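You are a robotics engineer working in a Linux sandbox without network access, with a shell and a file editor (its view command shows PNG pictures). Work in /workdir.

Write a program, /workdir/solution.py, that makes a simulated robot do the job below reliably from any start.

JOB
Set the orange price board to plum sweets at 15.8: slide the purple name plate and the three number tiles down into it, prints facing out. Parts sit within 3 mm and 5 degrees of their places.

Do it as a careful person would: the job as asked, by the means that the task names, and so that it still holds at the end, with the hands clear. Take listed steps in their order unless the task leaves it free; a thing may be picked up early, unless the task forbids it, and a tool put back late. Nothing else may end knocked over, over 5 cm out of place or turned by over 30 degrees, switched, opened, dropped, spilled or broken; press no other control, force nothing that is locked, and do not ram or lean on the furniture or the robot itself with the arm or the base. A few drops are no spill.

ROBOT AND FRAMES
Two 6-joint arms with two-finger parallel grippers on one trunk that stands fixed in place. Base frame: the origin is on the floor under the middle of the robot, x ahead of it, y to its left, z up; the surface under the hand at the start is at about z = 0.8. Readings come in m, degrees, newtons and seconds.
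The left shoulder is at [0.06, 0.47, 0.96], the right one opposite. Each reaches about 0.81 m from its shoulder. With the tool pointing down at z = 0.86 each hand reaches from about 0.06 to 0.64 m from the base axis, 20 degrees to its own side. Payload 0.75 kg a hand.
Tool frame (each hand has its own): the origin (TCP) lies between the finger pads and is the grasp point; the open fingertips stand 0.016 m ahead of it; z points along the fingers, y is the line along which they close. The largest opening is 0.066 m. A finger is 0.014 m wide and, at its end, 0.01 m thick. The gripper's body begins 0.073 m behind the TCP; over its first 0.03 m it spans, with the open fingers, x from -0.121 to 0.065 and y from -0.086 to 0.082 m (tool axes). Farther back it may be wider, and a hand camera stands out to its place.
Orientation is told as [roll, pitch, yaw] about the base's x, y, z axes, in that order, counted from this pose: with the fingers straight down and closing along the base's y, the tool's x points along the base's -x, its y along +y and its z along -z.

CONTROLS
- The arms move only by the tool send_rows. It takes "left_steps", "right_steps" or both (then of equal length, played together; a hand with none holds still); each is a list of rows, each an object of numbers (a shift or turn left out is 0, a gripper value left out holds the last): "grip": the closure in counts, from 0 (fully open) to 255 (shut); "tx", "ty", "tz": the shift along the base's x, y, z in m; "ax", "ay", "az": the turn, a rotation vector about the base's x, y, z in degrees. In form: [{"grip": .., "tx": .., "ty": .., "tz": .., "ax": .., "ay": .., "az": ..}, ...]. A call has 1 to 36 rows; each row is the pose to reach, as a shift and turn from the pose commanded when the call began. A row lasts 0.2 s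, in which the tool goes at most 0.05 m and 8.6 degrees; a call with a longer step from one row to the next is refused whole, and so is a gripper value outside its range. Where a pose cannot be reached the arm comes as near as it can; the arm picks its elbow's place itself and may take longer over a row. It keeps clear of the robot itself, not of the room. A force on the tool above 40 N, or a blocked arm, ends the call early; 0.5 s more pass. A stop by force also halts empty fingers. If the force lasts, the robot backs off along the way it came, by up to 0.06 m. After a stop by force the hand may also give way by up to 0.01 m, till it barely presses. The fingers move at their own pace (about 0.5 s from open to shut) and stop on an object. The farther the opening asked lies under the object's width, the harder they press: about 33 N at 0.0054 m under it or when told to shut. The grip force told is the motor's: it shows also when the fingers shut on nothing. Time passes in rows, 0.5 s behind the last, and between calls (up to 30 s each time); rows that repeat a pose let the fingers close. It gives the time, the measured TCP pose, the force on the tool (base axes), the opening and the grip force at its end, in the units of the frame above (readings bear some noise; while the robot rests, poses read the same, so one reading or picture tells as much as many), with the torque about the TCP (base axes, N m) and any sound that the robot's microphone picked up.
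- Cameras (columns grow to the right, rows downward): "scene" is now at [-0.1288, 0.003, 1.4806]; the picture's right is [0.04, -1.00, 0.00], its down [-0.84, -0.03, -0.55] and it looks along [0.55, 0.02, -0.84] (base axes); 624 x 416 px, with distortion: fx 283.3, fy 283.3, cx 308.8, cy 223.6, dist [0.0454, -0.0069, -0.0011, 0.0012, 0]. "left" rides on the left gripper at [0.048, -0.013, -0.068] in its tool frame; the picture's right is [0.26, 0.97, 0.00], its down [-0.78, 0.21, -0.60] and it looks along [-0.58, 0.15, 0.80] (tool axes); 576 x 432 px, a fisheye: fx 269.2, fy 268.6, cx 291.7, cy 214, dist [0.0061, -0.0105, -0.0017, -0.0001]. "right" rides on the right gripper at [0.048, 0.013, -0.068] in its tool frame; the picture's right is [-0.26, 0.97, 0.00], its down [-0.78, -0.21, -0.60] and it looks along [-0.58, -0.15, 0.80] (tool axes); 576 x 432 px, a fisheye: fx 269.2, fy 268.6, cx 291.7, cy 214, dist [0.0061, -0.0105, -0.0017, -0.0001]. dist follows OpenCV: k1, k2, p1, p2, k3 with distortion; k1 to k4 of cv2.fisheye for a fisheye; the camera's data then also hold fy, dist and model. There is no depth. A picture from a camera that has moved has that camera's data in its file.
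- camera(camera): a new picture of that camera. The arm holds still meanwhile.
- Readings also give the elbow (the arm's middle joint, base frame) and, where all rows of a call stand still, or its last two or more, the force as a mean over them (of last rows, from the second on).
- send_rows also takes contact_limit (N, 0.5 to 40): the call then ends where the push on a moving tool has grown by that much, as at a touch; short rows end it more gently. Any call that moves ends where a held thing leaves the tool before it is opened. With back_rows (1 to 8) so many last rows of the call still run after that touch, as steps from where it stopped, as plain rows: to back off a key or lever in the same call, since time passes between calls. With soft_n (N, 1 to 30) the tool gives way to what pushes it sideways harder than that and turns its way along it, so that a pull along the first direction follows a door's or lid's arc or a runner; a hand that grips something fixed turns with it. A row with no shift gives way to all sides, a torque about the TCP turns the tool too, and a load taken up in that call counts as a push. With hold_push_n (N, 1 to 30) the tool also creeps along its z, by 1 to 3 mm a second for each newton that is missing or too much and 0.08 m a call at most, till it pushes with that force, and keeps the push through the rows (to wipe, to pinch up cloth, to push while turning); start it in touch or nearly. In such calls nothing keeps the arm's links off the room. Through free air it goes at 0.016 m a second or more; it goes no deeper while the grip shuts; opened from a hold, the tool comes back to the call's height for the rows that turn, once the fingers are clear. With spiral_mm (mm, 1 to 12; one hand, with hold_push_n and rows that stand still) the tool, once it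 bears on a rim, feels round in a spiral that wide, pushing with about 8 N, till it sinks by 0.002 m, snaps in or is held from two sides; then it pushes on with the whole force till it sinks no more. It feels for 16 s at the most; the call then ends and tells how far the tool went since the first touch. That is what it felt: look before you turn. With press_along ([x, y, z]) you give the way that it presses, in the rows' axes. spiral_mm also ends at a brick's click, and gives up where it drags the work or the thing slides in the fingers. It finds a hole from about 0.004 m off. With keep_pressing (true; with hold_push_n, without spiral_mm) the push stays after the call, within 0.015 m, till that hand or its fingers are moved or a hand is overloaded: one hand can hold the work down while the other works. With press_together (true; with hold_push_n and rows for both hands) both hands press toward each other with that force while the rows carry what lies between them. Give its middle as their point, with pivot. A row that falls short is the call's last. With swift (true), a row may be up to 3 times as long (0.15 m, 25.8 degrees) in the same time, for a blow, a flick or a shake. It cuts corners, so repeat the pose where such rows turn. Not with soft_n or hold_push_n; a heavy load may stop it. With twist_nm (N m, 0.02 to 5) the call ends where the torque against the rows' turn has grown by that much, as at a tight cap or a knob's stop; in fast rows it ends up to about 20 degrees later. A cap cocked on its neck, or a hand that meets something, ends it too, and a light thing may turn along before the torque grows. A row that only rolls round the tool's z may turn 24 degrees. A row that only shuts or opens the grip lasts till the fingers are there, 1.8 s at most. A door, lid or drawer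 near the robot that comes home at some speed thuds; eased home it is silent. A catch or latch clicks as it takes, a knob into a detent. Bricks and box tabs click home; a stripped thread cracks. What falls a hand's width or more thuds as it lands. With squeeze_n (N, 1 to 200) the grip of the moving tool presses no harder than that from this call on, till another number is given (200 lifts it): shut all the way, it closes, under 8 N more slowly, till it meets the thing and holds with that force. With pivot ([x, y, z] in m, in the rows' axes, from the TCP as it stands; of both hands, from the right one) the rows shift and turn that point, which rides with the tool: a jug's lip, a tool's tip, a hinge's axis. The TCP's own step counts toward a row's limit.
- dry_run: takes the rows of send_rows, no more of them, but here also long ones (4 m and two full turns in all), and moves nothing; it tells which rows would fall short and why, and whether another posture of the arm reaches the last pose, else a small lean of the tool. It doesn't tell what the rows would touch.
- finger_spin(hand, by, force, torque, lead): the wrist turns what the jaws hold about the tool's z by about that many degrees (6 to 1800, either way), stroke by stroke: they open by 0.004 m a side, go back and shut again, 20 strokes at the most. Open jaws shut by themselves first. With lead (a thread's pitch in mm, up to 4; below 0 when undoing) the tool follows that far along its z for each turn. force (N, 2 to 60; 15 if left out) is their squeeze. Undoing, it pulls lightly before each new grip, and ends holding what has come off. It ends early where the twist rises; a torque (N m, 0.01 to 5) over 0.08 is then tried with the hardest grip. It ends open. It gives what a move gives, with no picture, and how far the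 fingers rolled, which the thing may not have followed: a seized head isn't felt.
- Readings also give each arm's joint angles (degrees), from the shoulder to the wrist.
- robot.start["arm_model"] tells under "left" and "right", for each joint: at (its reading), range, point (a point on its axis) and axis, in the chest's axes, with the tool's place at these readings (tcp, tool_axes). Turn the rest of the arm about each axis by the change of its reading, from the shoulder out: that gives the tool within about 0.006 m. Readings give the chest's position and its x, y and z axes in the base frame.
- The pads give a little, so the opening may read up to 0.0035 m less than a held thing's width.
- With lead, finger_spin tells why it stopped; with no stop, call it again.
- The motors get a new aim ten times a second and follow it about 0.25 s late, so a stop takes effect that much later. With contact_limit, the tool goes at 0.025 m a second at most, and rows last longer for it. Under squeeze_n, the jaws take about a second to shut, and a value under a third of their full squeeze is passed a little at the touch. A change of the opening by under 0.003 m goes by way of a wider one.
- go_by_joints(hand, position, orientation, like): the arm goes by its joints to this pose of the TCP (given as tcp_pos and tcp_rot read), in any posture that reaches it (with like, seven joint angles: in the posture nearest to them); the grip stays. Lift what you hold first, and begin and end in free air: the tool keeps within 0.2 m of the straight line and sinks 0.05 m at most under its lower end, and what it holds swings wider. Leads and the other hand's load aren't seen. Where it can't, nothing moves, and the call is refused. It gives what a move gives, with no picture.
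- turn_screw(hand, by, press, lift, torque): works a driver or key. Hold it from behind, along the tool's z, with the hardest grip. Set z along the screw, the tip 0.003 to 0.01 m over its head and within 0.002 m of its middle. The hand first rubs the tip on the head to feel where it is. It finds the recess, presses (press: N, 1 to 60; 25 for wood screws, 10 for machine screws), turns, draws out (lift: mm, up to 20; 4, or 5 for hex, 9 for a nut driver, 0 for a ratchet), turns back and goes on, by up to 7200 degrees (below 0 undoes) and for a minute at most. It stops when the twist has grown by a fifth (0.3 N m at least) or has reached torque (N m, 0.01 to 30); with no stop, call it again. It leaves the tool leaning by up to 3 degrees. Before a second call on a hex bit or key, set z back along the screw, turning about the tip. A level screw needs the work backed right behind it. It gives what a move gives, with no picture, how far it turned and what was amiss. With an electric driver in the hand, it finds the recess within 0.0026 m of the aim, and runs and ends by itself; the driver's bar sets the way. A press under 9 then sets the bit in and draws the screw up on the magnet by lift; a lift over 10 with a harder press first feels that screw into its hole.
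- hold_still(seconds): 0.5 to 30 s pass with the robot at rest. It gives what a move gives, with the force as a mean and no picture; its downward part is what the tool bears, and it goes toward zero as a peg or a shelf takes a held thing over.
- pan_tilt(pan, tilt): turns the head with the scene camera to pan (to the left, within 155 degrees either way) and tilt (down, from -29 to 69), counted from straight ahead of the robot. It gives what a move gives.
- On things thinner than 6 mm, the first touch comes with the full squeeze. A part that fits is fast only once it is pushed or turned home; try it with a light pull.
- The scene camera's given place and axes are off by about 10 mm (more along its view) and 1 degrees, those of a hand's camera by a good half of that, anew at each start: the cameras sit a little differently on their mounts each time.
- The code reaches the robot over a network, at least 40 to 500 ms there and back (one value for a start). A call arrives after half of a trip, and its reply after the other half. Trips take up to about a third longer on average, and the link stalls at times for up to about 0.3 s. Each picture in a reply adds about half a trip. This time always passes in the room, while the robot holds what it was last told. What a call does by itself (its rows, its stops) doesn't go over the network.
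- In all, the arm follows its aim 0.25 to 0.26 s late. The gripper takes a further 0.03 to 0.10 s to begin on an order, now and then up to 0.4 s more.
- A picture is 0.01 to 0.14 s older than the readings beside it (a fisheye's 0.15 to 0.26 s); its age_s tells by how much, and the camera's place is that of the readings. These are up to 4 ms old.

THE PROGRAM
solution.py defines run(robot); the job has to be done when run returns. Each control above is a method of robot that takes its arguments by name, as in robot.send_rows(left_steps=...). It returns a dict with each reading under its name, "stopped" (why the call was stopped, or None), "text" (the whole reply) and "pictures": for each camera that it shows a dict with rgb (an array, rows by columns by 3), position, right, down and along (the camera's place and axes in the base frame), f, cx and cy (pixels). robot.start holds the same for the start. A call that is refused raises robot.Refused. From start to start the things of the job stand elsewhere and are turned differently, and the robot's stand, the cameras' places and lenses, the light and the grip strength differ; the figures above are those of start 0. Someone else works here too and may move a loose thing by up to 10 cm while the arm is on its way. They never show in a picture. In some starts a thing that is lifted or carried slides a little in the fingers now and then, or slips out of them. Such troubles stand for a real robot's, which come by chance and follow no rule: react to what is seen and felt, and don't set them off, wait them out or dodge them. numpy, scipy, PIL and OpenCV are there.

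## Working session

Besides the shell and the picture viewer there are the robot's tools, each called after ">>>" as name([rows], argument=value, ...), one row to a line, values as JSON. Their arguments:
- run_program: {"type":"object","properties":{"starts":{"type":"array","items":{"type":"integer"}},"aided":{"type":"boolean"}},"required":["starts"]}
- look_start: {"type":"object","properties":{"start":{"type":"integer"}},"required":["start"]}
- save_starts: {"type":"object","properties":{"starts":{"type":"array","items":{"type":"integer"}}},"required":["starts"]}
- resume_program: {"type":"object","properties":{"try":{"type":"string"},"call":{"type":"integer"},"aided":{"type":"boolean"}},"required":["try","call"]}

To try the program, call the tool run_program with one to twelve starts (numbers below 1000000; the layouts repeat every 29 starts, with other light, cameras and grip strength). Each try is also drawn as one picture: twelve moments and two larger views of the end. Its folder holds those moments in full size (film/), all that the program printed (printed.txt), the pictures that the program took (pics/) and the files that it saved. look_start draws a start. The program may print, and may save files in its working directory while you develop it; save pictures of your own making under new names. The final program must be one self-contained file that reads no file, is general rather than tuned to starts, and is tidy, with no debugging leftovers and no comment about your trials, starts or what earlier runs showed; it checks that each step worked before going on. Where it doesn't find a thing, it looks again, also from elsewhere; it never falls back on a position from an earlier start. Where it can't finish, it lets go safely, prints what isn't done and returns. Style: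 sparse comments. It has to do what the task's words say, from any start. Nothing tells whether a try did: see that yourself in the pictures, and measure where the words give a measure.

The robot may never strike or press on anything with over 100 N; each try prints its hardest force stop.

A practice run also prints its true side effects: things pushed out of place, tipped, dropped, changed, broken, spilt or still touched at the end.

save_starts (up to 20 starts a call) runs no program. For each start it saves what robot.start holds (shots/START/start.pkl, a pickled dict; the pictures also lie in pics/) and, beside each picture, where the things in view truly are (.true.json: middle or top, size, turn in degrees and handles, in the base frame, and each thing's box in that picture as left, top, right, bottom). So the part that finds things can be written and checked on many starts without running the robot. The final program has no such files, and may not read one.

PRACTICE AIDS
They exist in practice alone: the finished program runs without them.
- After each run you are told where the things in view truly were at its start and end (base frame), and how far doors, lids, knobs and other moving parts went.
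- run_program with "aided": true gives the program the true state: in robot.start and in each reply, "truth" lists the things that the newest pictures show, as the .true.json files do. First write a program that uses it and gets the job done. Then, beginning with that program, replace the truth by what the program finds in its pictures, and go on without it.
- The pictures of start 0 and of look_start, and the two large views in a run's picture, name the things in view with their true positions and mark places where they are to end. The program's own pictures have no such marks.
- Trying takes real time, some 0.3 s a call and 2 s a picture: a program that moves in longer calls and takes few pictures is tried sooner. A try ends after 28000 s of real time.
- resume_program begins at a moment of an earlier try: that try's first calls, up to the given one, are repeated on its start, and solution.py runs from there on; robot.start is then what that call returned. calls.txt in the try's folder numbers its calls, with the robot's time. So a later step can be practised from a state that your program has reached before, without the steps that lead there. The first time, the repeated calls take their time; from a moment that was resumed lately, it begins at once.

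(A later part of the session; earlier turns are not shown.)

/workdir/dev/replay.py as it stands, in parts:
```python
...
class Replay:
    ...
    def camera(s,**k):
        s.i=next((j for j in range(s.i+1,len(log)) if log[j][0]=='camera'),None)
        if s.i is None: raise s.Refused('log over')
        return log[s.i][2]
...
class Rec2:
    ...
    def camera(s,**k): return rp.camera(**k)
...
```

View /workdir/runs/024_start303/film.png

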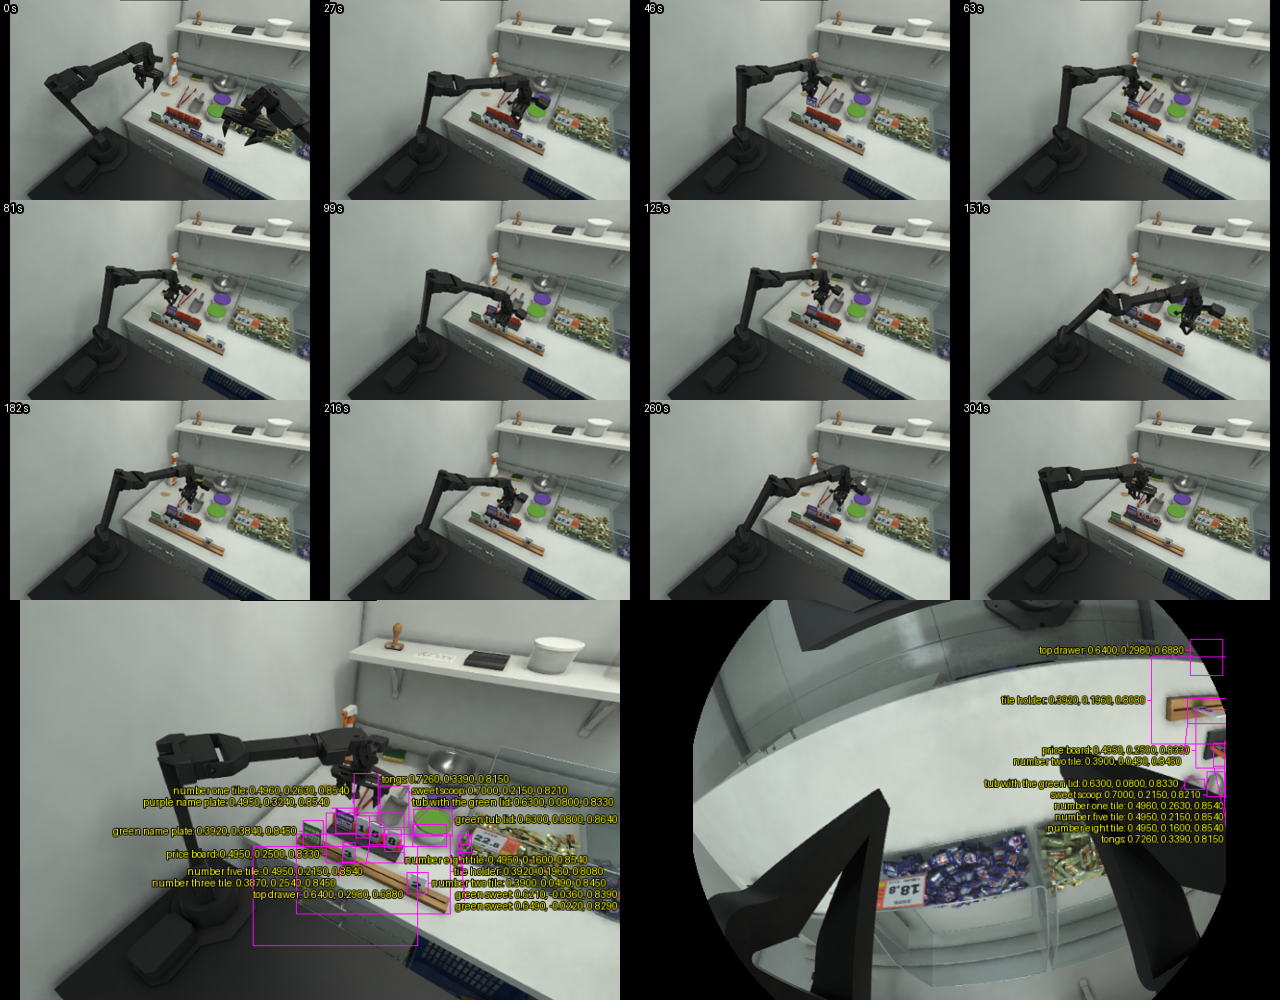

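>>> run_program(starts=[312,313,314,315,316,317,318,319,320,321,322,323])

```text
start 312: the program ran to its end; ended at 403 s after 176 calls; force stops 0; side effects: none; picture: runs/025_start312/film.png
truly, at the start (base frame, m): purple name plate middle [0.278, 0.141, 0.845], turned -90.0 degrees; number one tile middle [0.283, 0.214, 0.845], turned -90.0 degrees; number five tile middle [0.283, 0.01, 0.845], turned -90.0 degrees; number eight tile middle [0.283, 0.33, 0.845], turned -90.0 degrees; green name plate middle [0.279, 0.403, 0.845], turned -90.0 degrees; number three tile middle [0.283, 0.272, 0.845], turned -90.0 degrees; price board middle [0.395, 0.3, 0.833], turned -90.0 degrees; tile holder middle [0.281, 0.214, 0.808], turned -90.0 degrees; green sweet middle [0.543, -0.253, 0.844], turned 0.0 degrees; green sweet middle [0.496, -0.25, 0.817], turned -1.0 degrees; green sweet middle [0.524, -0.25, 0.83], turned 168.0 degrees; green sweet middle [0.522, -0.252, 0.816], turned 17.0 degrees; green sweet middle [0.497, -0.209, 0.842], turned -11.0 degrees; green sweet middle [0.555, -0.21, 0.856], turned -175.0 degrees; green sweet middle [0.584, -0.224, 0.86], turned 130.0 degrees; green sweet middle [0.549, -0.197, 0.865], turned 102.0 degrees
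truly, at the end (base frame, m): purple name plate middle [0.395, 0.374, 0.854], turned -90.0 degrees; number one tile middle [0.395, 0.312, 0.854], turned -90.0 degrees; number five tile middle [0.395, 0.265, 0.854], turned -90.0 degrees; number eight tile middle [0.395, 0.21, 0.854], turned -91.0 degrees; number three tile middle [0.282, 0.272, 0.845], turned -90.0 degrees; green name plate middle [0.276, 0.403, 0.845], turned -90.0 degrees; price board middle [0.395, 0.3, 0.833], turned -90.0 degrees; tile holder middle [0.279, 0.214, 0.808], turned -90.0 degrees; number two tile middle [0.282, 0.068, 0.845], turned -90.0 degrees; green tub lid middle [0.53, 0.13, 0.864], turned -90.0 degrees; tub with the green lid middle [0.53, 0.13, 0.833], turned -90.0 degrees; sweet scoop middle [0.6, 0.265, 0.821], turned 2.0 degrees; tongs middle [0.626, 0.39, 0.815], turned 0.0 degrees; green sweet middle [0.496, -0.25, 0.817], turned -1.0 degrees; green sweet middle [0.497, -0.209, 0.842], turned -11.0 degrees; green sweet middle [0.521, 0.014, 0.839], turned 54.0 degrees
truly, parts that move: spray bottle trigger turns from 0 (shut) to 20 (open) degrees: -0 at the start, -0 to -0 on the way, -0 at the end

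start 313: the program ran to its end; ended at 326 s after 162 calls; force stops 0; side effects: none; picture: runs/025_start313/film.png
truly, at the start (base frame, m): purple name plate middle [0.281, 0.153, 0.845], turned -92.0 degrees; number one tile middle [0.289, 0.226, 0.845], turned -92.0 degrees; number five tile middle [0.28, 0.022, 0.845], turned -92.0 degrees; number eight tile middle [0.294, 0.342, 0.845], turned -92.0 degrees; green name plate middle [0.293, 0.415, 0.845], turned -92.0 degrees; number three tile middle [0.291, 0.284, 0.845], turned -92.0 degrees; green sweet middle [0.543, -0.253, 0.844], turned 0.0 degrees; green sweet middle [0.496, -0.25, 0.817], turned -1.0 degrees; green sweet middle [0.524, -0.25, 0.83], turned 168.0 degrees; green sweet middle [0.522, -0.252, 0.816], turned 17.0 degrees; price board middle [0.395, 0.3, 0.833], turned -90.0 degrees; green sweet middle [0.497, -0.209, 0.842], turned -11.0 degrees; green sweet middle [0.563, -0.268, 0.813], turned 82.0 degrees; green sweet middle [0.587, -0.259, 0.826], turned -119.0 degrees; green sweet middle [0.555, -0.21, 0.856], turned -175.0 degrees; green sweet middle [0.584, -0.224, 0.86], turned 130.0 degrees
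truly, at the end (base frame, m): purple name plate middle [0.395, 0.374, 0.854], turned -90.0 degrees; number one tile middle [0.395, 0.312, 0.854], turned -90.0 degrees; number five tile middle [0.395, 0.265, 0.854], turned -90.0 degrees; number eight tile middle [0.395, 0.21, 0.854], turned -90.0 degrees; number three tile middle [0.289, 0.284, 0.845], turned -94.0 degrees; price board middle [0.395, 0.3, 0.833], turned -90.0 degrees; green name plate middle [0.289, 0.415, 0.845], turned -94.0 degrees; tile holder middle [0.282, 0.226, 0.808], turned -94.0 degrees; number two tile middle [0.269, 0.081, 0.845], turned -94.0 degrees; green tub lid middle [0.53, 0.13, 0.864], turned -90.0 degrees; tub with the green lid middle [0.53, 0.13, 0.833], turned -90.0 degrees; sweet scoop middle [0.6, 0.265, 0.821], turned 2.0 degrees; tongs middle [0.626, 0.39, 0.815], turned 0.0 degrees; green sweet middle [0.496, -0.25, 0.817], turned -1.0 degrees; green sweet middle [0.521, 0.014, 0.839], turned 54.0 degrees; green sweet middle [0.497, -0.209, 0.842], turned -11.0 degrees
truly, parts that move: spray bottle trigger turns from 0 (shut) to 20 (open) degrees: -0 at the start, -0 to -0 on the way, -0 at the end

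start 314: the program ran to its end; ended at 322 s after 161 calls; force stops 0; side effects: none; picture: runs/025_start314/film.png
truly, at the start (base frame, m): purple name plate middle [0.258, 0.146, 0.845], turned -89.0 degrees; number one tile middle [0.261, 0.219, 0.845], turned -89.0 degrees; number five tile middle [0.264, 0.015, 0.845], turned -89.0 degrees; number eight tile middle [0.26, 0.335, 0.845], turned -89.0 degrees; green sweet middle [0.543, -0.303, 0.844], turned 0.0 degrees; green sweet middle [0.496, -0.3, 0.817], turned -1.0 degrees; green name plate middle [0.254, 0.408, 0.845], turned -89.0 degrees; green sweet middle [0.524, -0.3, 0.83], turned 168.0 degrees; green sweet middle [0.522, -0.302, 0.816], turned 17.0 degrees; green sweet middle [0.497, -0.259, 0.842], turned -11.0 degrees; green sweet middle [0.555, -0.26, 0.856], turned -175.0 degrees; green sweet middle [0.549, -0.247, 0.865], turned 102.0 degrees; green sweet middle [0.531, -0.254, 0.837], turned -29.0 degrees; green sweet middle [0.584, -0.274, 0.86], turned 130.0 degrees; green sweet middle [0.501, -0.216, 0.857], turned -176.0 degrees; green sweet middle [0.521, -0.228, 0.852], turned 19.0 degrees
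truly, at the end (base frame, m): purple name plate middle [0.395, 0.324, 0.854], turned -90.0 degrees; number one tile middle [0.395, 0.262, 0.854], turned -90.0 degrees; number five tile middle [0.395, 0.215, 0.854], turned -90.0 degrees; number eight tile middle [0.395, 0.16, 0.854], turned -90.0 degrees; number three tile middle [0.259, 0.277, 0.845], turned -89.0 degrees; price board middle [0.395, 0.25, 0.833], turned -90.0 degrees; tile holder middle [0.256, 0.219, 0.808], turned -89.0 degrees; green name plate middle [0.25, 0.408, 0.845], turned -89.0 degrees; number two tile middle [0.261, 0.073, 0.845], turned -89.0 degrees; green tub lid middle [0.53, 0.08, 0.864], turned -90.0 degrees; tub with the green lid middle [0.53, 0.08, 0.833], turned -90.0 degrees; sweet scoop middle [0.6, 0.215, 0.821], turned 2.0 degrees; green sweet middle [0.497, -0.259, 0.842], turned -11.0 degrees; green sweet middle [0.496, -0.3, 0.817], turned -1.0 degrees; tongs middle [0.626, 0.34, 0.815], turned 0.0 degrees; green sweet middle [0.524, -0.3, 0.83], turned 168.0 degrees
truly, parts that move: spray bottle trigger turns from 0 (shut) to 20 (open) degrees: -0 at the start, -0 to -0 on the way, -0 at the end

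start 315: the program ran to its end; ended at 318 s after 176 calls; force stops 0; side effects: none; picture: runs/025_start315/film.png
truly, at the start (base frame, m): purple name plate middle [0.316, 0.155, 0.845], turned -89.0 degrees; number one tile middle [0.319, 0.228, 0.845], turned -89.0 degrees; number five tile middle [0.323, 0.024, 0.845], turned -89.0 degrees; number eight tile middle [0.316, 0.344, 0.845], turned -89.0 degrees; number two tile middle [0.322, 0.082, 0.845], turned -89.0 degrees; green name plate middle [0.31, 0.417, 0.845], turned -89.0 degrees; number three tile middle [0.317, 0.286, 0.845], turned -89.0 degrees; tile holder middle [0.316, 0.228, 0.808], turned -89.0 degrees; price board middle [0.445, 0.25, 0.833], turned -90.0 degrees; green sweet middle [0.571, -0.036, 0.839], turned 54.0 degrees; green sweet middle [0.558, -0.109, 0.851], turned -124.0 degrees; green sweet middle [0.55, -0.087, 0.825], turned -1.0 degrees; green tub lid middle [0.58, 0.08, 0.864], turned -90.0 degrees; green sweet middle [0.548, -0.145, 0.853], turned -168.0 degrees; green sweet middle [0.572, -0.054, 0.837], turned 171.0 degrees; green sweet middle [0.57, -0.059, 0.818], turned 98.0 degrees
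truly, at the end (base frame, m): purple name plate middle [0.445, 0.324, 0.854], turned -90.0 degrees; number one tile middle [0.445, 0.263, 0.854], turned -90.0 degrees; number five tile middle [0.445, 0.216, 0.854], turned -90.0 degrees; number eight tile middle [0.445, 0.161, 0.854], turned -90.0 degrees; number three tile middle [0.316, 0.286, 0.845], turned -89.0 degrees; price board middle [0.445, 0.25, 0.833], turned -90.0 degrees; tile holder middle [0.314, 0.228, 0.808], turned -89.0 degrees; number two tile middle [0.321, 0.082, 0.845], turned -89.0 degrees; green name plate middle [0.306, 0.417, 0.845], turned -89.0 degrees; green tub lid middle [0.58, 0.08, 0.864], turned -90.0 degrees; tub with the green lid middle [0.58, 0.08, 0.833], turned -90.0 degrees; sweet scoop middle [0.65, 0.215, 0.821], turned 2.0 degrees; tongs middle [0.676, 0.339, 0.815], turned 0.0 degrees; green sweet middle [0.571, -0.036, 0.839], turned 54.0 degrees; green sweet middle [0.547, -0.259, 0.842], turned -11.0 degrees; green sweet middle [0.546, -0.3, 0.817], turned -1.0 degrees
truly, parts that move: top drawer slides from 0 (shut) to 695 (open) mm: 0 at the start, 0 to 0 on the way, 0 at the end; spray bottle trigger turns from 0 (shut) to 20 (open) degrees: -0 at the start, -0 to -0 on the way, -0 at the end; second drawer slides from 0 (shut) to 695 (open) mm: 0 at the start, 0 to 0 on the way, 0 at the end

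start 316: the program ran to its end; ended at 306 s after 161 calls; force stops 0; side effects: none; picture: runs/025_start316/film.png
truly, at the start (base frame, m): purple name plate middle [0.375, 0.099, 0.845], turned -93.0 degrees; number one tile middle [0.383, 0.172, 0.845], turned -93.0 degrees; number five tile middle [0.374, -0.032, 0.845], turned -93.0 degrees; number eight tile middle [0.388, 0.288, 0.845], turned -93.0 degrees; number two tile middle [0.376, 0.026, 0.845], turned -93.0 degrees; green name plate middle [0.387, 0.361, 0.845], turned -93.0 degrees; tile holder middle [0.381, 0.172, 0.808], turned -93.0 degrees; number three tile middle [0.386, 0.23, 0.845], turned -93.0 degrees; price board middle [0.495, 0.25, 0.833], turned -90.0 degrees; green sweet middle [0.608, -0.109, 0.851], turned -124.0 degrees; green sweet middle [0.598, -0.145, 0.853], turned -168.0 degrees; green sweet middle [0.6, -0.087, 0.825], turned -1.0 degrees; green sweet middle [0.621, -0.036, 0.839], turned 54.0 degrees; green tub lid middle [0.63, 0.08, 0.864], turned -90.0 degrees; green sweet middle [0.622, -0.054, 0.837], turned 171.0 degrees; spray bottle trigger middle [0.803, 0.5, 1.025], turned to -0.0 degrees (shut 0.0, open 20.0)
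truly, at the end (base frame, m): purple name plate middle [0.495, 0.324, 0.854], turned -90.0 degrees; number one tile middle [0.495, 0.263, 0.854], turned -90.0 degrees; number five tile middle [0.495, 0.215, 0.854], turned -90.0 degrees; number eight tile middle [0.495, 0.16, 0.854], turned -90.0 degrees; number three tile middle [0.386, 0.23, 0.845], turned -93.0 degrees; green name plate middle [0.386, 0.361, 0.845], turned -93.0 degrees; price board middle [0.495, 0.25, 0.833], turned -90.0 degrees; tile holder middle [0.381, 0.172, 0.808], turned -93.0 degrees; number two tile middle [0.377, 0.026, 0.845], turned -93.0 degrees; green tub lid middle [0.63, 0.08, 0.864], turned -90.0 degrees; tub with the green lid middle [0.63, 0.08, 0.833], turned -90.0 degrees; sweet scoop middle [0.7, 0.215, 0.821], turned 2.0 degrees; tongs middle [0.726, 0.339, 0.815], turned 0.0 degrees; green sweet middle [0.621, -0.036, 0.839], turned 54.0 degrees; green sweet middle [0.649, -0.022, 0.829], turned 179.0 degrees; top drawer middle [0.64, 0.298, 0.688], slid to 0.0 (shut 0.0, open 0.695)
truly, parts that move: spray bottle trigger turns from 0 (shut) to 20 (open) degrees: -0 at the start, -0 to -0 on the way, -0 at the end; top drawer slides from 0 (shut) to 695 (open) mm: 0 at the start, 0 to 0 on the way, 0 at the end; second drawer slides from 0 (shut) to 695 (open) mm: 0 at the start, 0 to 0 on the way, 0 at the end

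start 317: the program ran to its end; ended at 299 s after 158 calls; force stops 0; side effects: none; picture: runs/025_start317/film.png
truly, at the start (base frame, m): purple name plate middle [0.323, 0.116, 0.845], turned -93.0 degrees; number one tile middle [0.331, 0.188, 0.845], turned -93.0 degrees; number five tile middle [0.321, -0.015, 0.845], turned -93.0 degrees; number eight tile middle [0.337, 0.304, 0.845], turned -93.0 degrees; green name plate middle [0.336, 0.377, 0.845], turned -93.0 degrees; green sweet middle [0.546, -0.3, 0.817], turned -1.0 degrees; green sweet middle [0.574, -0.3, 0.83], turned 168.0 degrees; green sweet middle [0.593, -0.303, 0.844], turned 0.0 degrees; green sweet middle [0.547, -0.259, 0.842], turned -11.0 degrees; number three tile middle [0.334, 0.246, 0.845], turned -93.0 degrees; green sweet middle [0.599, -0.247, 0.865], turned 102.0 degrees; green sweet middle [0.605, -0.26, 0.856], turned -175.0 degrees; green sweet middle [0.551, -0.216, 0.857], turned -176.0 degrees; green sweet middle [0.56, -0.238, 0.832], turned 52.0 degrees; green sweet middle [0.571, -0.228, 0.852], turned 19.0 degrees; green sweet middle [0.634, -0.274, 0.86], turned 130.0 degrees
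truly, at the end (base frame, m): purple name plate middle [0.445, 0.325, 0.854], turned -90.0 degrees; number one tile middle [0.445, 0.262, 0.854], turned -90.0 degrees; number five tile middle [0.445, 0.215, 0.854], turned -90.0 degrees; number eight tile middle [0.445, 0.16, 0.854], turned -90.0 degrees; number three tile middle [0.333, 0.246, 0.845], turned -93.0 degrees; price board middle [0.445, 0.25, 0.833], turned -90.0 degrees; green name plate middle [0.335, 0.378, 0.845], turned -93.0 degrees; tile holder middle [0.326, 0.189, 0.808], turned -93.0 degrees; number two tile middle [0.321, 0.043, 0.845], turned -93.0 degrees; green tub lid middle [0.58, 0.08, 0.864], turned -90.0 degrees; tub with the green lid middle [0.58, 0.08, 0.833], turned -90.0 degrees; sweet scoop middle [0.65, 0.215, 0.821], turned 2.0 degrees; tongs middle [0.676, 0.34, 0.815], turned 0.0 degrees; green sweet middle [0.571, -0.036, 0.839], turned 54.0 degrees; green sweet middle [0.547, -0.259, 0.842], turned -11.0 degrees; green sweet middle [0.546, -0.3, 0.817], turned -1.0 degrees
truly, parts that move: spray bottle trigger turns from 0 (shut) to 20 (open) degrees: -0 at the start, -0 to -0 on the way, -0 at the end; top drawer slides from 0 (shut) to 695 (open) mm: 0 at the start, 0 to 0 on the way, 0 at the end; second drawer slides from 0 (shut) to 695 (open) mm: 0 at the start, 0 to 0 on the way, 0 at the end

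start 318: the program ran to its end; ended at 314 s after 160 calls; force stops 0; side effects: none; picture: runs/025_start318/film.png
truly, at the start (base frame, m): purple name plate middle [0.43, 0.13, 0.845], turned -94.0 degrees; number one tile middle [0.44, 0.203, 0.845], turned -94.0 degrees; number five tile middle [0.425, -0.001, 0.845], turned -94.0 degrees; number eight tile middle [0.448, 0.318, 0.845], turned -94.0 degrees; number two tile middle [0.429, 0.057, 0.845], turned -94.0 degrees; green name plate middle [0.449, 0.391, 0.845], turned -94.0 degrees; number three tile middle [0.444, 0.26, 0.845], turned -94.0 degrees; tile holder middle [0.438, 0.203, 0.808], turned -94.0 degrees; price board middle [0.545, 0.25, 0.833], turned -90.0 degrees; green sweet middle [0.65, -0.087, 0.825], turned -1.0 degrees; green sweet middle [0.658, -0.109, 0.851], turned -124.0 degrees; green sweet middle [0.648, -0.145, 0.853], turned -168.0 degrees; green sweet middle [0.671, -0.036, 0.839], turned 54.0 degrees; green sweet middle [0.672, -0.054, 0.837], turned 171.0 degrees; green tub lid middle [0.68, 0.08, 0.864], turned -90.0 degrees; green sweet middle [0.67, -0.059, 0.818], turned 98.0 degrees
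truly, at the end (base frame, m): purple name plate middle [0.545, 0.325, 0.854], turned -90.0 degrees; number one tile middle [0.545, 0.262, 0.854], turned -90.0 degrees; number five tile middle [0.545, 0.216, 0.854], turned -90.0 degrees; number eight tile middle [0.545, 0.16, 0.854], turned -90.0 degrees; number three tile middle [0.444, 0.261, 0.845], turned -94.0 degrees; price board middle [0.545, 0.25, 0.833], turned -90.0 degrees; tile holder middle [0.436, 0.203, 0.808], turned -94.0 degrees; green name plate middle [0.448, 0.392, 0.845], turned -94.0 degrees; number two tile middle [0.429, 0.057, 0.845], turned -94.0 degrees; green tub lid middle [0.68, 0.08, 0.864], turned -90.0 degrees; tub with the green lid middle [0.68, 0.08, 0.833], turned -90.0 degrees; sweet scoop middle [0.75, 0.215, 0.821], turned 2.0 degrees; tongs middle [0.776, 0.339, 0.815], turned 0.0 degrees; green sweet middle [0.671, -0.036, 0.839], turned 54.0 degrees; top drawer middle [0.69, 0.298, 0.688], slid to 0.0 (shut 0.0, open 0.695); green sweet middle [0.699, -0.022, 0.829], turned 179.0 degrees
truly, parts that move: top drawer slides from 0 (shut) to 695 (open) mm: 0 at the start, 0 to 0 on the way, 0 at the end; spray bottle trigger turns from 0 (shut) to 20 (open) degrees: -0 at the start, -0 to -0 on the way, -0 at the end; second drawer slides from 0 (shut) to 695 (open) mm: 0 at the start, 0 to 0 on the way, 0 at the end

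start 319: the program ran to its end; ended at 350 s after 162 calls; force stops 0; side effects: none; picture: runs/025_start319/film.png
truly, at the start (base frame, m): purple name plate middle [0.346, 0.123, 0.845], turned -91.0 degrees; number one tile middle [0.351, 0.196, 0.845], turned -91.0 degrees; number five tile middle [0.349, -0.008, 0.845], turned -91.0 degrees; number eight tile middle [0.352, 0.312, 0.845], turned -91.0 degrees; number two tile middle [0.35, 0.05, 0.845], turned -91.0 degrees; green name plate middle [0.348, 0.385, 0.845], turned -91.0 degrees; number three tile middle [0.352, 0.254, 0.845], turned -91.0 degrees; tile holder middle [0.349, 0.196, 0.808], turned -91.0 degrees; price board middle [0.445, 0.25, 0.833], turned -90.0 degrees; green tub lid middle [0.58, 0.08, 0.864], turned -90.0 degrees; spray bottle trigger middle [0.753, 0.5, 1.025], turned to -0.0 degrees (shut 0.0, open 20.0); green sweet middle [0.571, -0.036, 0.839], turned 54.0 degrees; green sweet middle [0.558, -0.109, 0.851], turned -124.0 degrees; green sweet middle [0.55, -0.087, 0.825], turned -1.0 degrees; green sweet middle [0.548, -0.145, 0.853], turned -168.0 degrees; green sweet middle [0.572, -0.054, 0.837], turned 171.0 degrees
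truly, at the end (base frame, m): purple name plate middle [0.445, 0.324, 0.854], turned -90.0 degrees; number one tile middle [0.445, 0.262, 0.854], turned -90.0 degrees; number five tile middle [0.445, 0.215, 0.854], turned -90.0 degrees; number eight tile middle [0.445, 0.16, 0.854], turned -91.0 degrees; number three tile middle [0.352, 0.254, 0.845], turned -91.0 degrees; price board middle [0.445, 0.25, 0.833], turned -90.0 degrees; tile holder middle [0.348, 0.196, 0.808], turned -91.0 degrees; green name plate middle [0.346, 0.385, 0.845], turned -91.0 degrees; number two tile middle [0.35, 0.05, 0.845], turned -91.0 degrees; green tub lid middle [0.58, 0.08, 0.864], turned -90.0 degrees; tub with the green lid middle [0.58, 0.08, 0.833], turned -90.0 degrees; sweet scoop middle [0.65, 0.215, 0.821], turned 2.0 degrees; tongs middle [0.676, 0.339, 0.815], turned 0.0 degrees; green sweet middle [0.571, -0.036, 0.839], turned 54.0 degrees; green sweet middle [0.547, -0.259, 0.842], turned -11.0 degrees; green sweet middle [0.546, -0.3, 0.817], turned -1.0 degrees
truly, parts that move: spray bottle trigger turns from 0 (shut) to 20 (open) degrees: -0 at the start, -0 to -0 on the way, -0 at the end; top drawer slides from 0 (shut) to 695 (open) mm: 0 at the start, 0 to 0 on the way, 0 at the end; second drawer slides from 0 (shut) to 695 (open) mm: 0 at the start, 0 to 0 on the way, 0 at the end

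start 320: the program ran to its end; ended at 348 s after 162 calls; force stops 0; side effects: none; picture: runs/025_start320/film.png
truly, at the start (base frame, m): purple name plate middle [0.326, 0.181, 0.845], turned -94.0 degrees; number one tile middle [0.336, 0.253, 0.845], turned -94.0 degrees; number five tile middle [0.32, 0.05, 0.845], turned -94.0 degrees; number eight tile middle [0.344, 0.369, 0.845], turned -94.0 degrees; number two tile middle [0.325, 0.108, 0.845], turned -94.0 degrees; number three tile middle [0.34, 0.311, 0.845], turned -94.0 degrees; green name plate middle [0.346, 0.442, 0.845], turned -94.0 degrees; tile holder middle [0.333, 0.253, 0.808], turned -94.0 degrees; price board middle [0.445, 0.25, 0.833], turned -90.0 degrees; green tub lid middle [0.58, 0.08, 0.864], turned -90.0 degrees; green sweet middle [0.571, -0.036, 0.839], turned 54.0 degrees; green sweet middle [0.55, -0.087, 0.825], turned -1.0 degrees; green sweet middle [0.558, -0.109, 0.851], turned -124.0 degrees; green sweet middle [0.572, -0.054, 0.837], turned 171.0 degrees; green sweet middle [0.548, -0.145, 0.853], turned -168.0 degrees; green sweet middle [0.57, -0.058, 0.818], turned 98.0 degrees
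truly, at the end (base frame, m): purple name plate middle [0.445, 0.324, 0.854], turned -90.0 degrees; number one tile middle [0.445, 0.262, 0.854], turned -90.0 degrees; number five tile middle [0.445, 0.215, 0.854], turned -90.0 degrees; number eight tile middle [0.445, 0.16, 0.854], turned -90.0 degrees; number three tile middle [0.34, 0.311, 0.845], turned -94.0 degrees; price board middle [0.445, 0.25, 0.833], turned -90.0 degrees; tile holder middle [0.332, 0.253, 0.808], turned -94.0 degrees; number two tile middle [0.325, 0.108, 0.845], turned -94.0 degrees; green name plate middle [0.343, 0.442, 0.845], turned -94.0 degrees; green tub lid middle [0.58, 0.08, 0.864], turned -90.0 degrees; tub with the green lid middle [0.58, 0.08, 0.833], turned -90.0 degrees; sweet scoop middle [0.65, 0.215, 0.821], turned 2.0 degrees; tongs middle [0.676, 0.34, 0.815], turned 0.0 degrees; green sweet middle [0.571, -0.036, 0.839], turned 54.0 degrees; green sweet middle [0.547, -0.259, 0.842], turned -11.0 degrees; green sweet middle [0.546, -0.3, 0.817], turned -1.0 degrees
truly, parts that move: top drawer slides from 0 (shut) to 695 (open) mm: 0 at the start, 0 to 0 on the way, 0 at the end; spray bottle trigger turns from 0 (shut) to 20 (open) degrees: -0 at the start, -0 to -0 on the way, -0 at the end; second drawer slides from 0 (shut) to 695 (open) mm: 0 at the start, 0 to 0 on the way, 0 at the end

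start 321: the program ran to its end; ended at 319 s after 162 calls; force stops 0; side effects: none; picture: runs/025_start321/film.png
truly, at the start (base frame, m): purple name plate middle [0.269, 0.119, 0.845], turned -90.0 degrees; number one tile middle [0.274, 0.192, 0.845], turned -90.0 degrees; number five tile middle [0.273, -0.012, 0.845], turned -90.0 degrees; number eight tile middle [0.274, 0.308, 0.845], turned -90.0 degrees; number two tile middle [0.273, 0.046, 0.845], turned -90.0 degrees; green name plate middle [0.27, 0.381, 0.845], turned -90.0 degrees; tile holder middle [0.271, 0.192, 0.808], turned -90.0 degrees; number three tile middle [0.274, 0.25, 0.845], turned -90.0 degrees; green tub lid middle [0.53, 0.08, 0.864], turned -90.0 degrees; green sweet middle [0.521, -0.036, 0.839], turned 54.0 degrees; green sweet middle [0.508, -0.109, 0.851], turned -124.0 degrees; green sweet middle [0.5, -0.087, 0.825], turned -1.0 degrees; green sweet middle [0.522, -0.054, 0.837], turned 171.0 degrees; green sweet middle [0.498, -0.145, 0.853], turned -168.0 degrees; green sweet middle [0.52, -0.058, 0.818], turned 98.0 degrees; tub with the green lid middle [0.53, 0.08, 0.833], turned -90.0 degrees
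truly, at the end (base frame, m): purple name plate middle [0.395, 0.324, 0.854], turned -90.0 degrees; number one tile middle [0.395, 0.262, 0.854], turned -90.0 degrees; number five tile middle [0.395, 0.216, 0.854], turned -90.0 degrees; number eight tile middle [0.395, 0.16, 0.854], turned -90.0 degrees; number three tile middle [0.273, 0.25, 0.845], turned -90.0 degrees; price board middle [0.395, 0.25, 0.833], turned -90.0 degrees; green name plate middle [0.269, 0.381, 0.845], turned -90.0 degrees; tile holder middle [0.27, 0.192, 0.808], turned -90.0 degrees; number two tile middle [0.272, 0.046, 0.845], turned -90.0 degrees; green tub lid middle [0.53, 0.08, 0.864], turned -90.0 degrees; tub with the green lid middle [0.53, 0.08, 0.833], turned -90.0 degrees; sweet scoop middle [0.6, 0.215, 0.821], turned 2.0 degrees; green sweet middle [0.497, -0.259, 0.842], turned -11.0 degrees; green sweet middle [0.496, -0.3, 0.817], turned -1.0 degrees; tongs middle [0.626, 0.34, 0.815], turned 0.0 degrees; green sweet middle [0.524, -0.3, 0.83], turned 168.0 degrees
truly, parts that move: top drawer slides from 0 (shut) to 695 (open) mm: 0 at the start, 0 to 0 on the way, 0 at the end

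start 322: the program ran to its end; ended at 354 s after 141 calls; force stops 0; side effects: none; picture: runs/025_start322/film.png
truly, at the start (base frame, m): purple name plate middle [0.292, 0.18, 0.845], turned -90.0 degrees; number one tile middle [0.296, 0.253, 0.845], turned -90.0 degrees; number five tile middle [0.297, 0.049, 0.845], turned -90.0 degrees; number eight tile middle [0.296, 0.369, 0.845], turned -90.0 degrees; green name plate middle [0.291, 0.442, 0.845], turned -90.0 degrees; number three tile middle [0.296, 0.311, 0.845], turned -90.0 degrees; green sweet middle [0.543, -0.303, 0.844], turned 0.0 degrees; green sweet middle [0.496, -0.3, 0.817], turned -1.0 degrees; green sweet middle [0.524, -0.3, 0.83], turned 168.0 degrees; green sweet middle [0.522, -0.302, 0.816], turned 17.0 degrees; green sweet middle [0.497, -0.259, 0.842], turned -11.0 degrees; green sweet middle [0.555, -0.26, 0.856], turned -175.0 degrees; green sweet middle [0.549, -0.247, 0.865], turned 102.0 degrees; green sweet middle [0.531, -0.254, 0.837], turned -29.0 degrees; green sweet middle [0.584, -0.274, 0.86], turned 130.0 degrees; green sweet middle [0.501, -0.216, 0.857], turned -176.0 degrees
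truly, at the end (base frame, m): purple name plate middle [0.395, 0.324, 0.854], turned -90.0 degrees; number one tile middle [0.395, 0.262, 0.854], turned -90.0 degrees; number five tile middle [0.395, 0.216, 0.854], turned -90.0 degrees; number eight tile middle [0.395, 0.16, 0.854], turned -90.0 degrees; number three tile middle [0.295, 0.311, 0.845], turned -90.0 degrees; price board middle [0.395, 0.25, 0.833], turned -90.0 degrees; tile holder middle [0.293, 0.253, 0.808], turned -90.0 degrees; number two tile middle [0.297, 0.107, 0.845], turned -90.0 degrees; green name plate middle [0.288, 0.442, 0.845], turned -90.0 degrees; green tub lid middle [0.53, 0.08, 0.864], turned -90.0 degrees; tub with the green lid middle [0.53, 0.08, 0.833], turned -90.0 degrees; sweet scoop middle [0.6, 0.215, 0.821], turned 2.0 degrees; tongs middle [0.626, 0.34, 0.815], turned 0.0 degrees; green sweet middle [0.497, -0.259, 0.842], turned -11.0 degrees; green sweet middle [0.496, -0.3, 0.817], turned -1.0 degrees; green sweet middle [0.524, -0.3, 0.83], turned 168.0 degrees
truly, parts that move: spray bottle trigger turns from 0 (shut) to 20 (open) degrees: -0 at the start, -0 to -0 on the way, -0 at the end; top drawer slides from 0 (shut) to 695 (open) mm: 0 at the start, 0 to 0 on the way, 0 at the end
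Looking again: the part "purple" slipped out

start 323: the program ran to its end; ended at 306 s after 155 calls; force stops 0; side effects: none; picture: runs/025_start323/film.png
truly, at the start (base frame, m): purple name plate middle [0.346, 0.153, 0.845], turned -89.0 degrees; number one tile middle [0.349, 0.226, 0.845], turned -89.0 degrees; number five tile middle [0.352, 0.022, 0.845], turned -89.0 degrees; number eight tile middle [0.347, 0.342, 0.845], turned -89.0 degrees; number three tile middle [0.348, 0.284, 0.845], turned -89.0 degrees; green name plate middle [0.341, 0.415, 0.845], turned -89.0 degrees; green sweet middle [0.546, -0.3, 0.817], turned -1.0 degrees; green sweet middle [0.574, -0.3, 0.83], turned 168.0 degrees; green sweet middle [0.593, -0.303, 0.844], turned 0.0 degrees; green sweet middle [0.547, -0.259, 0.842], turned -11.0 degrees; tile holder middle [0.346, 0.226, 0.808], turned -89.0 degrees; green sweet middle [0.599, -0.247, 0.865], turned 102.0 degrees; green sweet middle [0.551, -0.216, 0.857], turned -176.0 degrees; green sweet middle [0.605, -0.26, 0.856], turned -175.0 degrees; green sweet middle [0.56, -0.238, 0.832], turned 52.0 degrees; green sweet middle [0.571, -0.228, 0.852], turned 19.0 degrees
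truly, at the end (base frame, m): purple name plate middle [0.445, 0.325, 0.854], turned -90.0 degrees; number one tile middle [0.445, 0.263, 0.854], turned -90.0 degrees; number five tile middle [0.445, 0.216, 0.854], turned -90.0 degrees; number eight tile middle [0.445, 0.161, 0.854], turned -90.0 degrees; number three tile middle [0.347, 0.284, 0.845], turned -90.0 degrees; price board middle [0.445, 0.25, 0.833], turned -90.0 degrees; tile holder middle [0.344, 0.226, 0.808], turned -90.0 degrees; number two tile middle [0.349, 0.08, 0.845], turned -90.0 degrees; green name plate middle [0.339, 0.415, 0.845], turned -90.0 degrees; green tub lid middle [0.58, 0.08, 0.864], turned -90.0 degrees; tub with the green lid middle [0.58, 0.08, 0.833], turned -90.0 degrees; sweet scoop middle [0.65, 0.215, 0.821], turned 2.0 degrees; tongs middle [0.676, 0.34, 0.815], turned 0.0 degrees; green sweet middle [0.571, -0.036, 0.839], turned 54.0 degrees; green sweet middle [0.547, -0.259, 0.842], turned -11.0 degrees; green sweet middle [0.546, -0.3, 0.817], turned -1.0 degrees
truly, parts that move: top drawer slides from 0 (shut) to 695 (open) mm: 0 at the start, 0 to 0 on the way, 0 at the end; spray bottle trigger turns from 0 (shut) to 20 (open) degrees: -0 at the start, -0 to -0 on the way, -0 at the end; second drawer slides from 0 (shut) to 695 (open) mm: 0 at the start, 0 to 0 on the way, 0 at the end
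```

```bash
cd /workdir; sed -n 1,60p runs/025_start322/calls.txt; ls runs/025_start322/pics | grep png | tr '\n' ' '; ls runs/025_start322/film
```

```text
1 1.3 s go_by_joints
2 2.5 s go_by_joints
3 2.9 s camera
4 7.8 s send_rows
5 8.3 s camera
6 12.7 s camera
7 16.1 s send_rows
8 16.6 s camera
9 27.2 s send_rows
10 30.0 s send_rows
11 30.6 s camera
12 36.0 s send_rows
13 36.5 s camera
14 41.0 s send_rows
15 42.6 s send_rows
16 44.9 s send_rows
17 47.6 s send_rows
18 51.2 s send_rows
19 54.3 s send_rows
20 54.7 s camera
21 60.1 s send_rows
22 62.5 s send_rows
23 63.1 s camera
24 68.5 s send_rows
25 69.1 s camera
26 72.6 s send_rows
27 74.2 s send_rows
28 75.6 s send_rows
29 77.0 s send_rows
30 79.5 s send_rows
31 82.1 s send_rows
32 87.2 s send_rows
33 87.8 s camera
34 96.4 s send_rows
35 96.9 s camera
36 109.5 s send_rows
37 112.3 s send_rows
38 112.8 s camera
39 116.9 s send_rows
40 117.3 s camera
41 120.0 s send_rows
42 121.5 s send_rows
43 123.7 s send_rows
44 126.4 s send_rows
45 129.8 s send_rows
46 132.2 s send_rows
47 132.6 s camera
48 136.8 s send_rows
49 139.4 s send_rows
50 139.9 s camera
51 145.1 s send_rows
52 145.5 s camera
53 150.2 s send_rows
54 151.6 s send_rows
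55 152.9 s send_rows
56 154.5 s send_rows
57 156.1 s send_rows
58 157.6 s send_rows
59 160.0 s send_rows
60 162.6 s send_rows
000_left.png 000_right.png 000_scene.png 003_scene.png 005_left.png 007_scene.png 009_left.png 013_left.png 016_left.png 025_left.png 029_left.png 032_left.png 043_left.png 046_left.png 050_left.png 053_left.png 062_left.png 066_left.png 068_left.png 089_left.png 092_left.png 095_left.png 103_left.png 106_left.png 109_left.png 130_left.png 134_left.png 136_left.png 144_left.png 148_left.png 150_left.png 168_left.png 172_left.png 00_0s.png
01_13s.png
02_43s.png
03_69s.png
04_87s.png
05_117s.png
06_150s.png
07_181s.png
08_224s.png
09_266s.png
10_316s.png
11_354s.png
```

View /workdir/runs/025_start322/film.png

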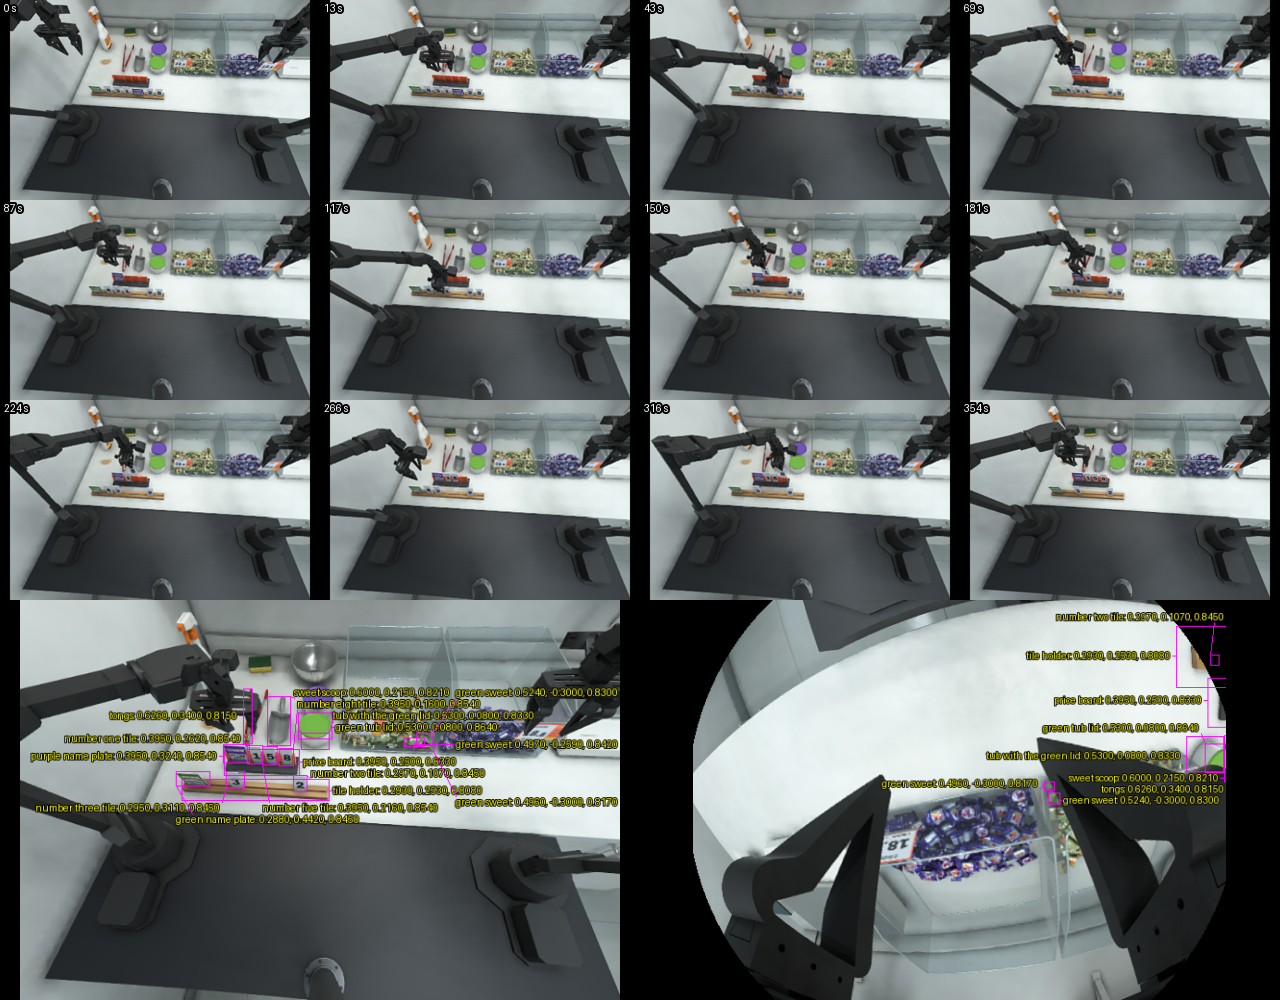

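```bash
cd /workdir; python3 - <<'EOF'
import cv2,numpy as np
ims=[cv2.imread(f'runs/025_start322/pics/{n}_left.png') for n in ('025','029','032','043')]
cv2.imwrite('/tmp/m1.png',np.vstack([np.hstack(ims[:2]),np.hstack(ims[2:])]))
EOF
cp solution.py /tmp/final_v1.py; cp solution.py dev/final_v1.txt
cat > solution.py <<'EOF'
def run(robot):
    print(robot.start['text'])
EOF
```

```text
(no output)
```

View /tmp/m1.png

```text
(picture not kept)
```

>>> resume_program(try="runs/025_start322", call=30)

```text
start 322: the program ran to its end; ended at 78 s after 0 calls; force stops 0; side effects: none; picture: runs/026_start322/film.png
truly, at the start (base frame, m): purple name plate middle [0.292, 0.18, 0.845], turned -90.0 degrees; number one tile middle [0.296, 0.253, 0.845], turned -90.0 degrees; number five tile middle [0.297, 0.049, 0.845], turned -90.0 degrees; number eight tile middle [0.296, 0.369, 0.845], turned -90.0 degrees; green name plate middle [0.291, 0.442, 0.845], turned -90.0 degrees; number three tile middle [0.296, 0.311, 0.845], turned -90.0 degrees; green sweet middle [0.543, -0.303, 0.844], turned 0.0 degrees; green sweet middle [0.496, -0.3, 0.817], turned -1.0 degrees; green sweet middle [0.524, -0.3, 0.83], turned 168.0 degrees; green sweet middle [0.522, -0.302, 0.816], turned 17.0 degrees; green sweet middle [0.497, -0.259, 0.842], turned -11.0 degrees; green sweet middle [0.555, -0.26, 0.856], turned -175.0 degrees; green sweet middle [0.549, -0.247, 0.865], turned 102.0 degrees; green sweet middle [0.531, -0.254, 0.837], turned -29.0 degrees; green sweet middle [0.584, -0.274, 0.86], turned 130.0 degrees; green sweet middle [0.501, -0.216, 0.857], turned -176.0 degrees
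truly, at the end (base frame, m): purple name plate middle [0.395, 0.325, 0.854], turned -90.0 degrees; number one tile middle [0.296, 0.253, 0.845], turned -90.0 degrees; number five tile middle [0.298, 0.049, 0.845], turned -90.0 degrees; number eight tile middle [0.296, 0.369, 0.845], turned -90.0 degrees; number three tile middle [0.296, 0.311, 0.845], turned -90.0 degrees; price board middle [0.395, 0.25, 0.833], turned -90.0 degrees; tile holder middle [0.294, 0.253, 0.808], turned -90.0 degrees; green name plate middle [0.29, 0.442, 0.845], turned -90.0 degrees; tongs middle [0.626, 0.34, 0.815], turned 0.0 degrees; number two tile middle [0.298, 0.107, 0.845], turned -90.0 degrees; sweet scoop middle [0.6, 0.215, 0.821], turned 2.0 degrees; green tub lid middle [0.53, 0.08, 0.864], turned -90.0 degrees; tub with the green lid middle [0.53, 0.08, 0.833], turned -90.0 degrees; green sweet middle [0.497, -0.259, 0.842], turned -11.0 degrees; green sweet middle [0.496, -0.3, 0.817], turned -1.0 degrees; spray bottle trigger middle [0.703, 0.5, 1.025], turned to -0.0 degrees (shut 0.0, open 20.0)
truly, parts that move: spray bottle trigger turns from 0 (shut) to 20 (open) degrees: -0 at the start, -0 to -0 on the way, -0 at the end
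clock: 77.5
left_tcp_pos: [0.3953, 0.3277, 0.9333]
left_tcp_rot: [-0.2, -4.6, -93.2]
left_ft_force: [-2.0, 1.1, 0.2]
left_mean force: [-1.82, 0.87, 0.38]
left_ft_torque: [0.07, -0.09, -0.01]
left_grip_width: 0.066
left_finger_force: 0.1
left_joint angles: [20.6, 5.0, 0.0, 108.9, 4.9, 65.0, -74.7]
left_elbow: [0.1389, 0.4386, 1.2517]
right_tcp_pos: [0.2997, -0.4204, 1.0954]
right_tcp_rot: [-0.1, 0.9, 0.2]
right_ft_force: [0.7, -1.3, -0.1]
right_mean force: [0.2, -0.04, 0.16]
right_ft_torque: [-0.01, 0.01, 0.03]
right_grip_width: 0.0662
right_finger_force: 0.0
right_joint angles: [11.6, -20.6, 0.0, 104.2, 0.1, 97.4, 11.4]
right_elbow: [0.0093, -0.4814, 1.2629]
left joints allow a turn about the tool's z of: [100.0, -250.0]
chest position: [0.0, 0.0002, 0.9599]
chest axes: [[1.0, 0.0, 0.0], [0.0, 1.0, 0.0], [0.0, 0.0, 1.0]]
head pan, tilt: [4.3, 62.9]
```

```bash
cd /workdir; cp /tmp/final_v1.py solution.py; wc -l solution.py
```

```text
874 solution.py
```

```bash
cd /workdir; cat > solution.py <<'EOF'
def run(robot):
    print('\n'.join(l for l in robot.start['text'].split('\n') if not l.startswith(('right','chest','head'))), robot.start['stopped'], list(robot.start))
    robot.camera(camera='left')
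EOF
```

```text
(no output)
```

>>> resume_program(try="runs/025_start322", call=28)

```text
start 322: the program ran to its end; ended at 75 s after 1 calls; force stops 0; side effects: pb plum is still touched; picture: runs/027_start322/film.png
truly, at the start (base frame, m): purple name plate middle [0.292, 0.18, 0.845], turned -90.0 degrees; number one tile middle [0.296, 0.253, 0.845], turned -90.0 degrees; number five tile middle [0.297, 0.049, 0.845], turned -90.0 degrees; number eight tile middle [0.296, 0.369, 0.845], turned -90.0 degrees; green name plate middle [0.291, 0.442, 0.845], turned -90.0 degrees; number three tile middle [0.296, 0.311, 0.845], turned -90.0 degrees; green sweet middle [0.543, -0.303, 0.844], turned 0.0 degrees; green sweet middle [0.496, -0.3, 0.817], turned -1.0 degrees; green sweet middle [0.524, -0.3, 0.83], turned 168.0 degrees; green sweet middle [0.522, -0.302, 0.816], turned 17.0 degrees; green sweet middle [0.497, -0.259, 0.842], turned -11.0 degrees; green sweet middle [0.555, -0.26, 0.856], turned -175.0 degrees; green sweet middle [0.549, -0.247, 0.865], turned 102.0 degrees; green sweet middle [0.531, -0.254, 0.837], turned -29.0 degrees; green sweet middle [0.584, -0.274, 0.86], turned 130.0 degrees; green sweet middle [0.501, -0.216, 0.857], turned -176.0 degrees
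truly, at the end (base frame, m): purple name plate middle [0.396, 0.326, 0.903], turned -90.0 degrees; number one tile middle [0.296, 0.253, 0.845], turned -90.0 degrees; number five tile middle [0.298, 0.049, 0.845], turned -90.0 degrees; number eight tile middle [0.296, 0.369, 0.845], turned -90.0 degrees; number three tile middle [0.296, 0.311, 0.845], turned -90.0 degrees; price board middle [0.395, 0.25, 0.833], turned -90.0 degrees; tile holder middle [0.294, 0.253, 0.808], turned -90.0 degrees; green name plate middle [0.29, 0.442, 0.845], turned -90.0 degrees; tongs middle [0.626, 0.34, 0.815], turned 0.0 degrees; number two tile middle [0.298, 0.107, 0.845], turned -90.0 degrees; sweet scoop middle [0.6, 0.215, 0.821], turned 2.0 degrees; green tub lid middle [0.53, 0.08, 0.864], turned -90.0 degrees; tub with the green lid middle [0.53, 0.08, 0.833], turned -90.0 degrees; green sweet middle [0.497, -0.259, 0.842], turned -11.0 degrees; green sweet middle [0.496, -0.3, 0.817], turned -1.0 degrees; spray bottle trigger middle [0.703, 0.5, 1.025], turned to -0.0 degrees (shut 0.0, open 20.0)
truly, parts that move: spray bottle trigger turns from 0 (shut) to 20 (open) degrees: -0 at the start, -0 to -0 on the way, -0 at the end
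clock: 73.6
left_tcp_pos: [0.397, 0.3287, 0.9384]
left_tcp_rot: [0.5, -4.5, -93.2]
left_ft_force: [0.0, 0.5, 1.7]
left_ft_torque: [-0.05, 0.04, 0.09]
left_grip_width: 0.0033
left_finger_force: 20.0
left_joint angles: [20.5, 4.4, 0.0, 108.5, 4.5, 65.3, -74.5]
left_elbow: [0.1364, 0.4429, 1.2539]
left joints allow a turn about the tool's z of: [100.0, -250.0] None ['stopped', 'text', 'clock', 'left_tcp_pos', 'left_tcp_rot', 'left_ft_force', 'left_ft_torque', 'left_grip_width', 'left_finger_force', 'left_joint angles', 'left_elbow', 'right_tcp_pos', 'right_tcp_rot', 'right_ft_force', 'right_ft_torque', 'right_grip_width', 'right_finger_force', 'right_joint angles', 'right_elbow', "left joints allow a turn about the tool's z of", 'chest position', 'chest axes', 'head pan, tilt', 'pictures', 'arm_model']
```

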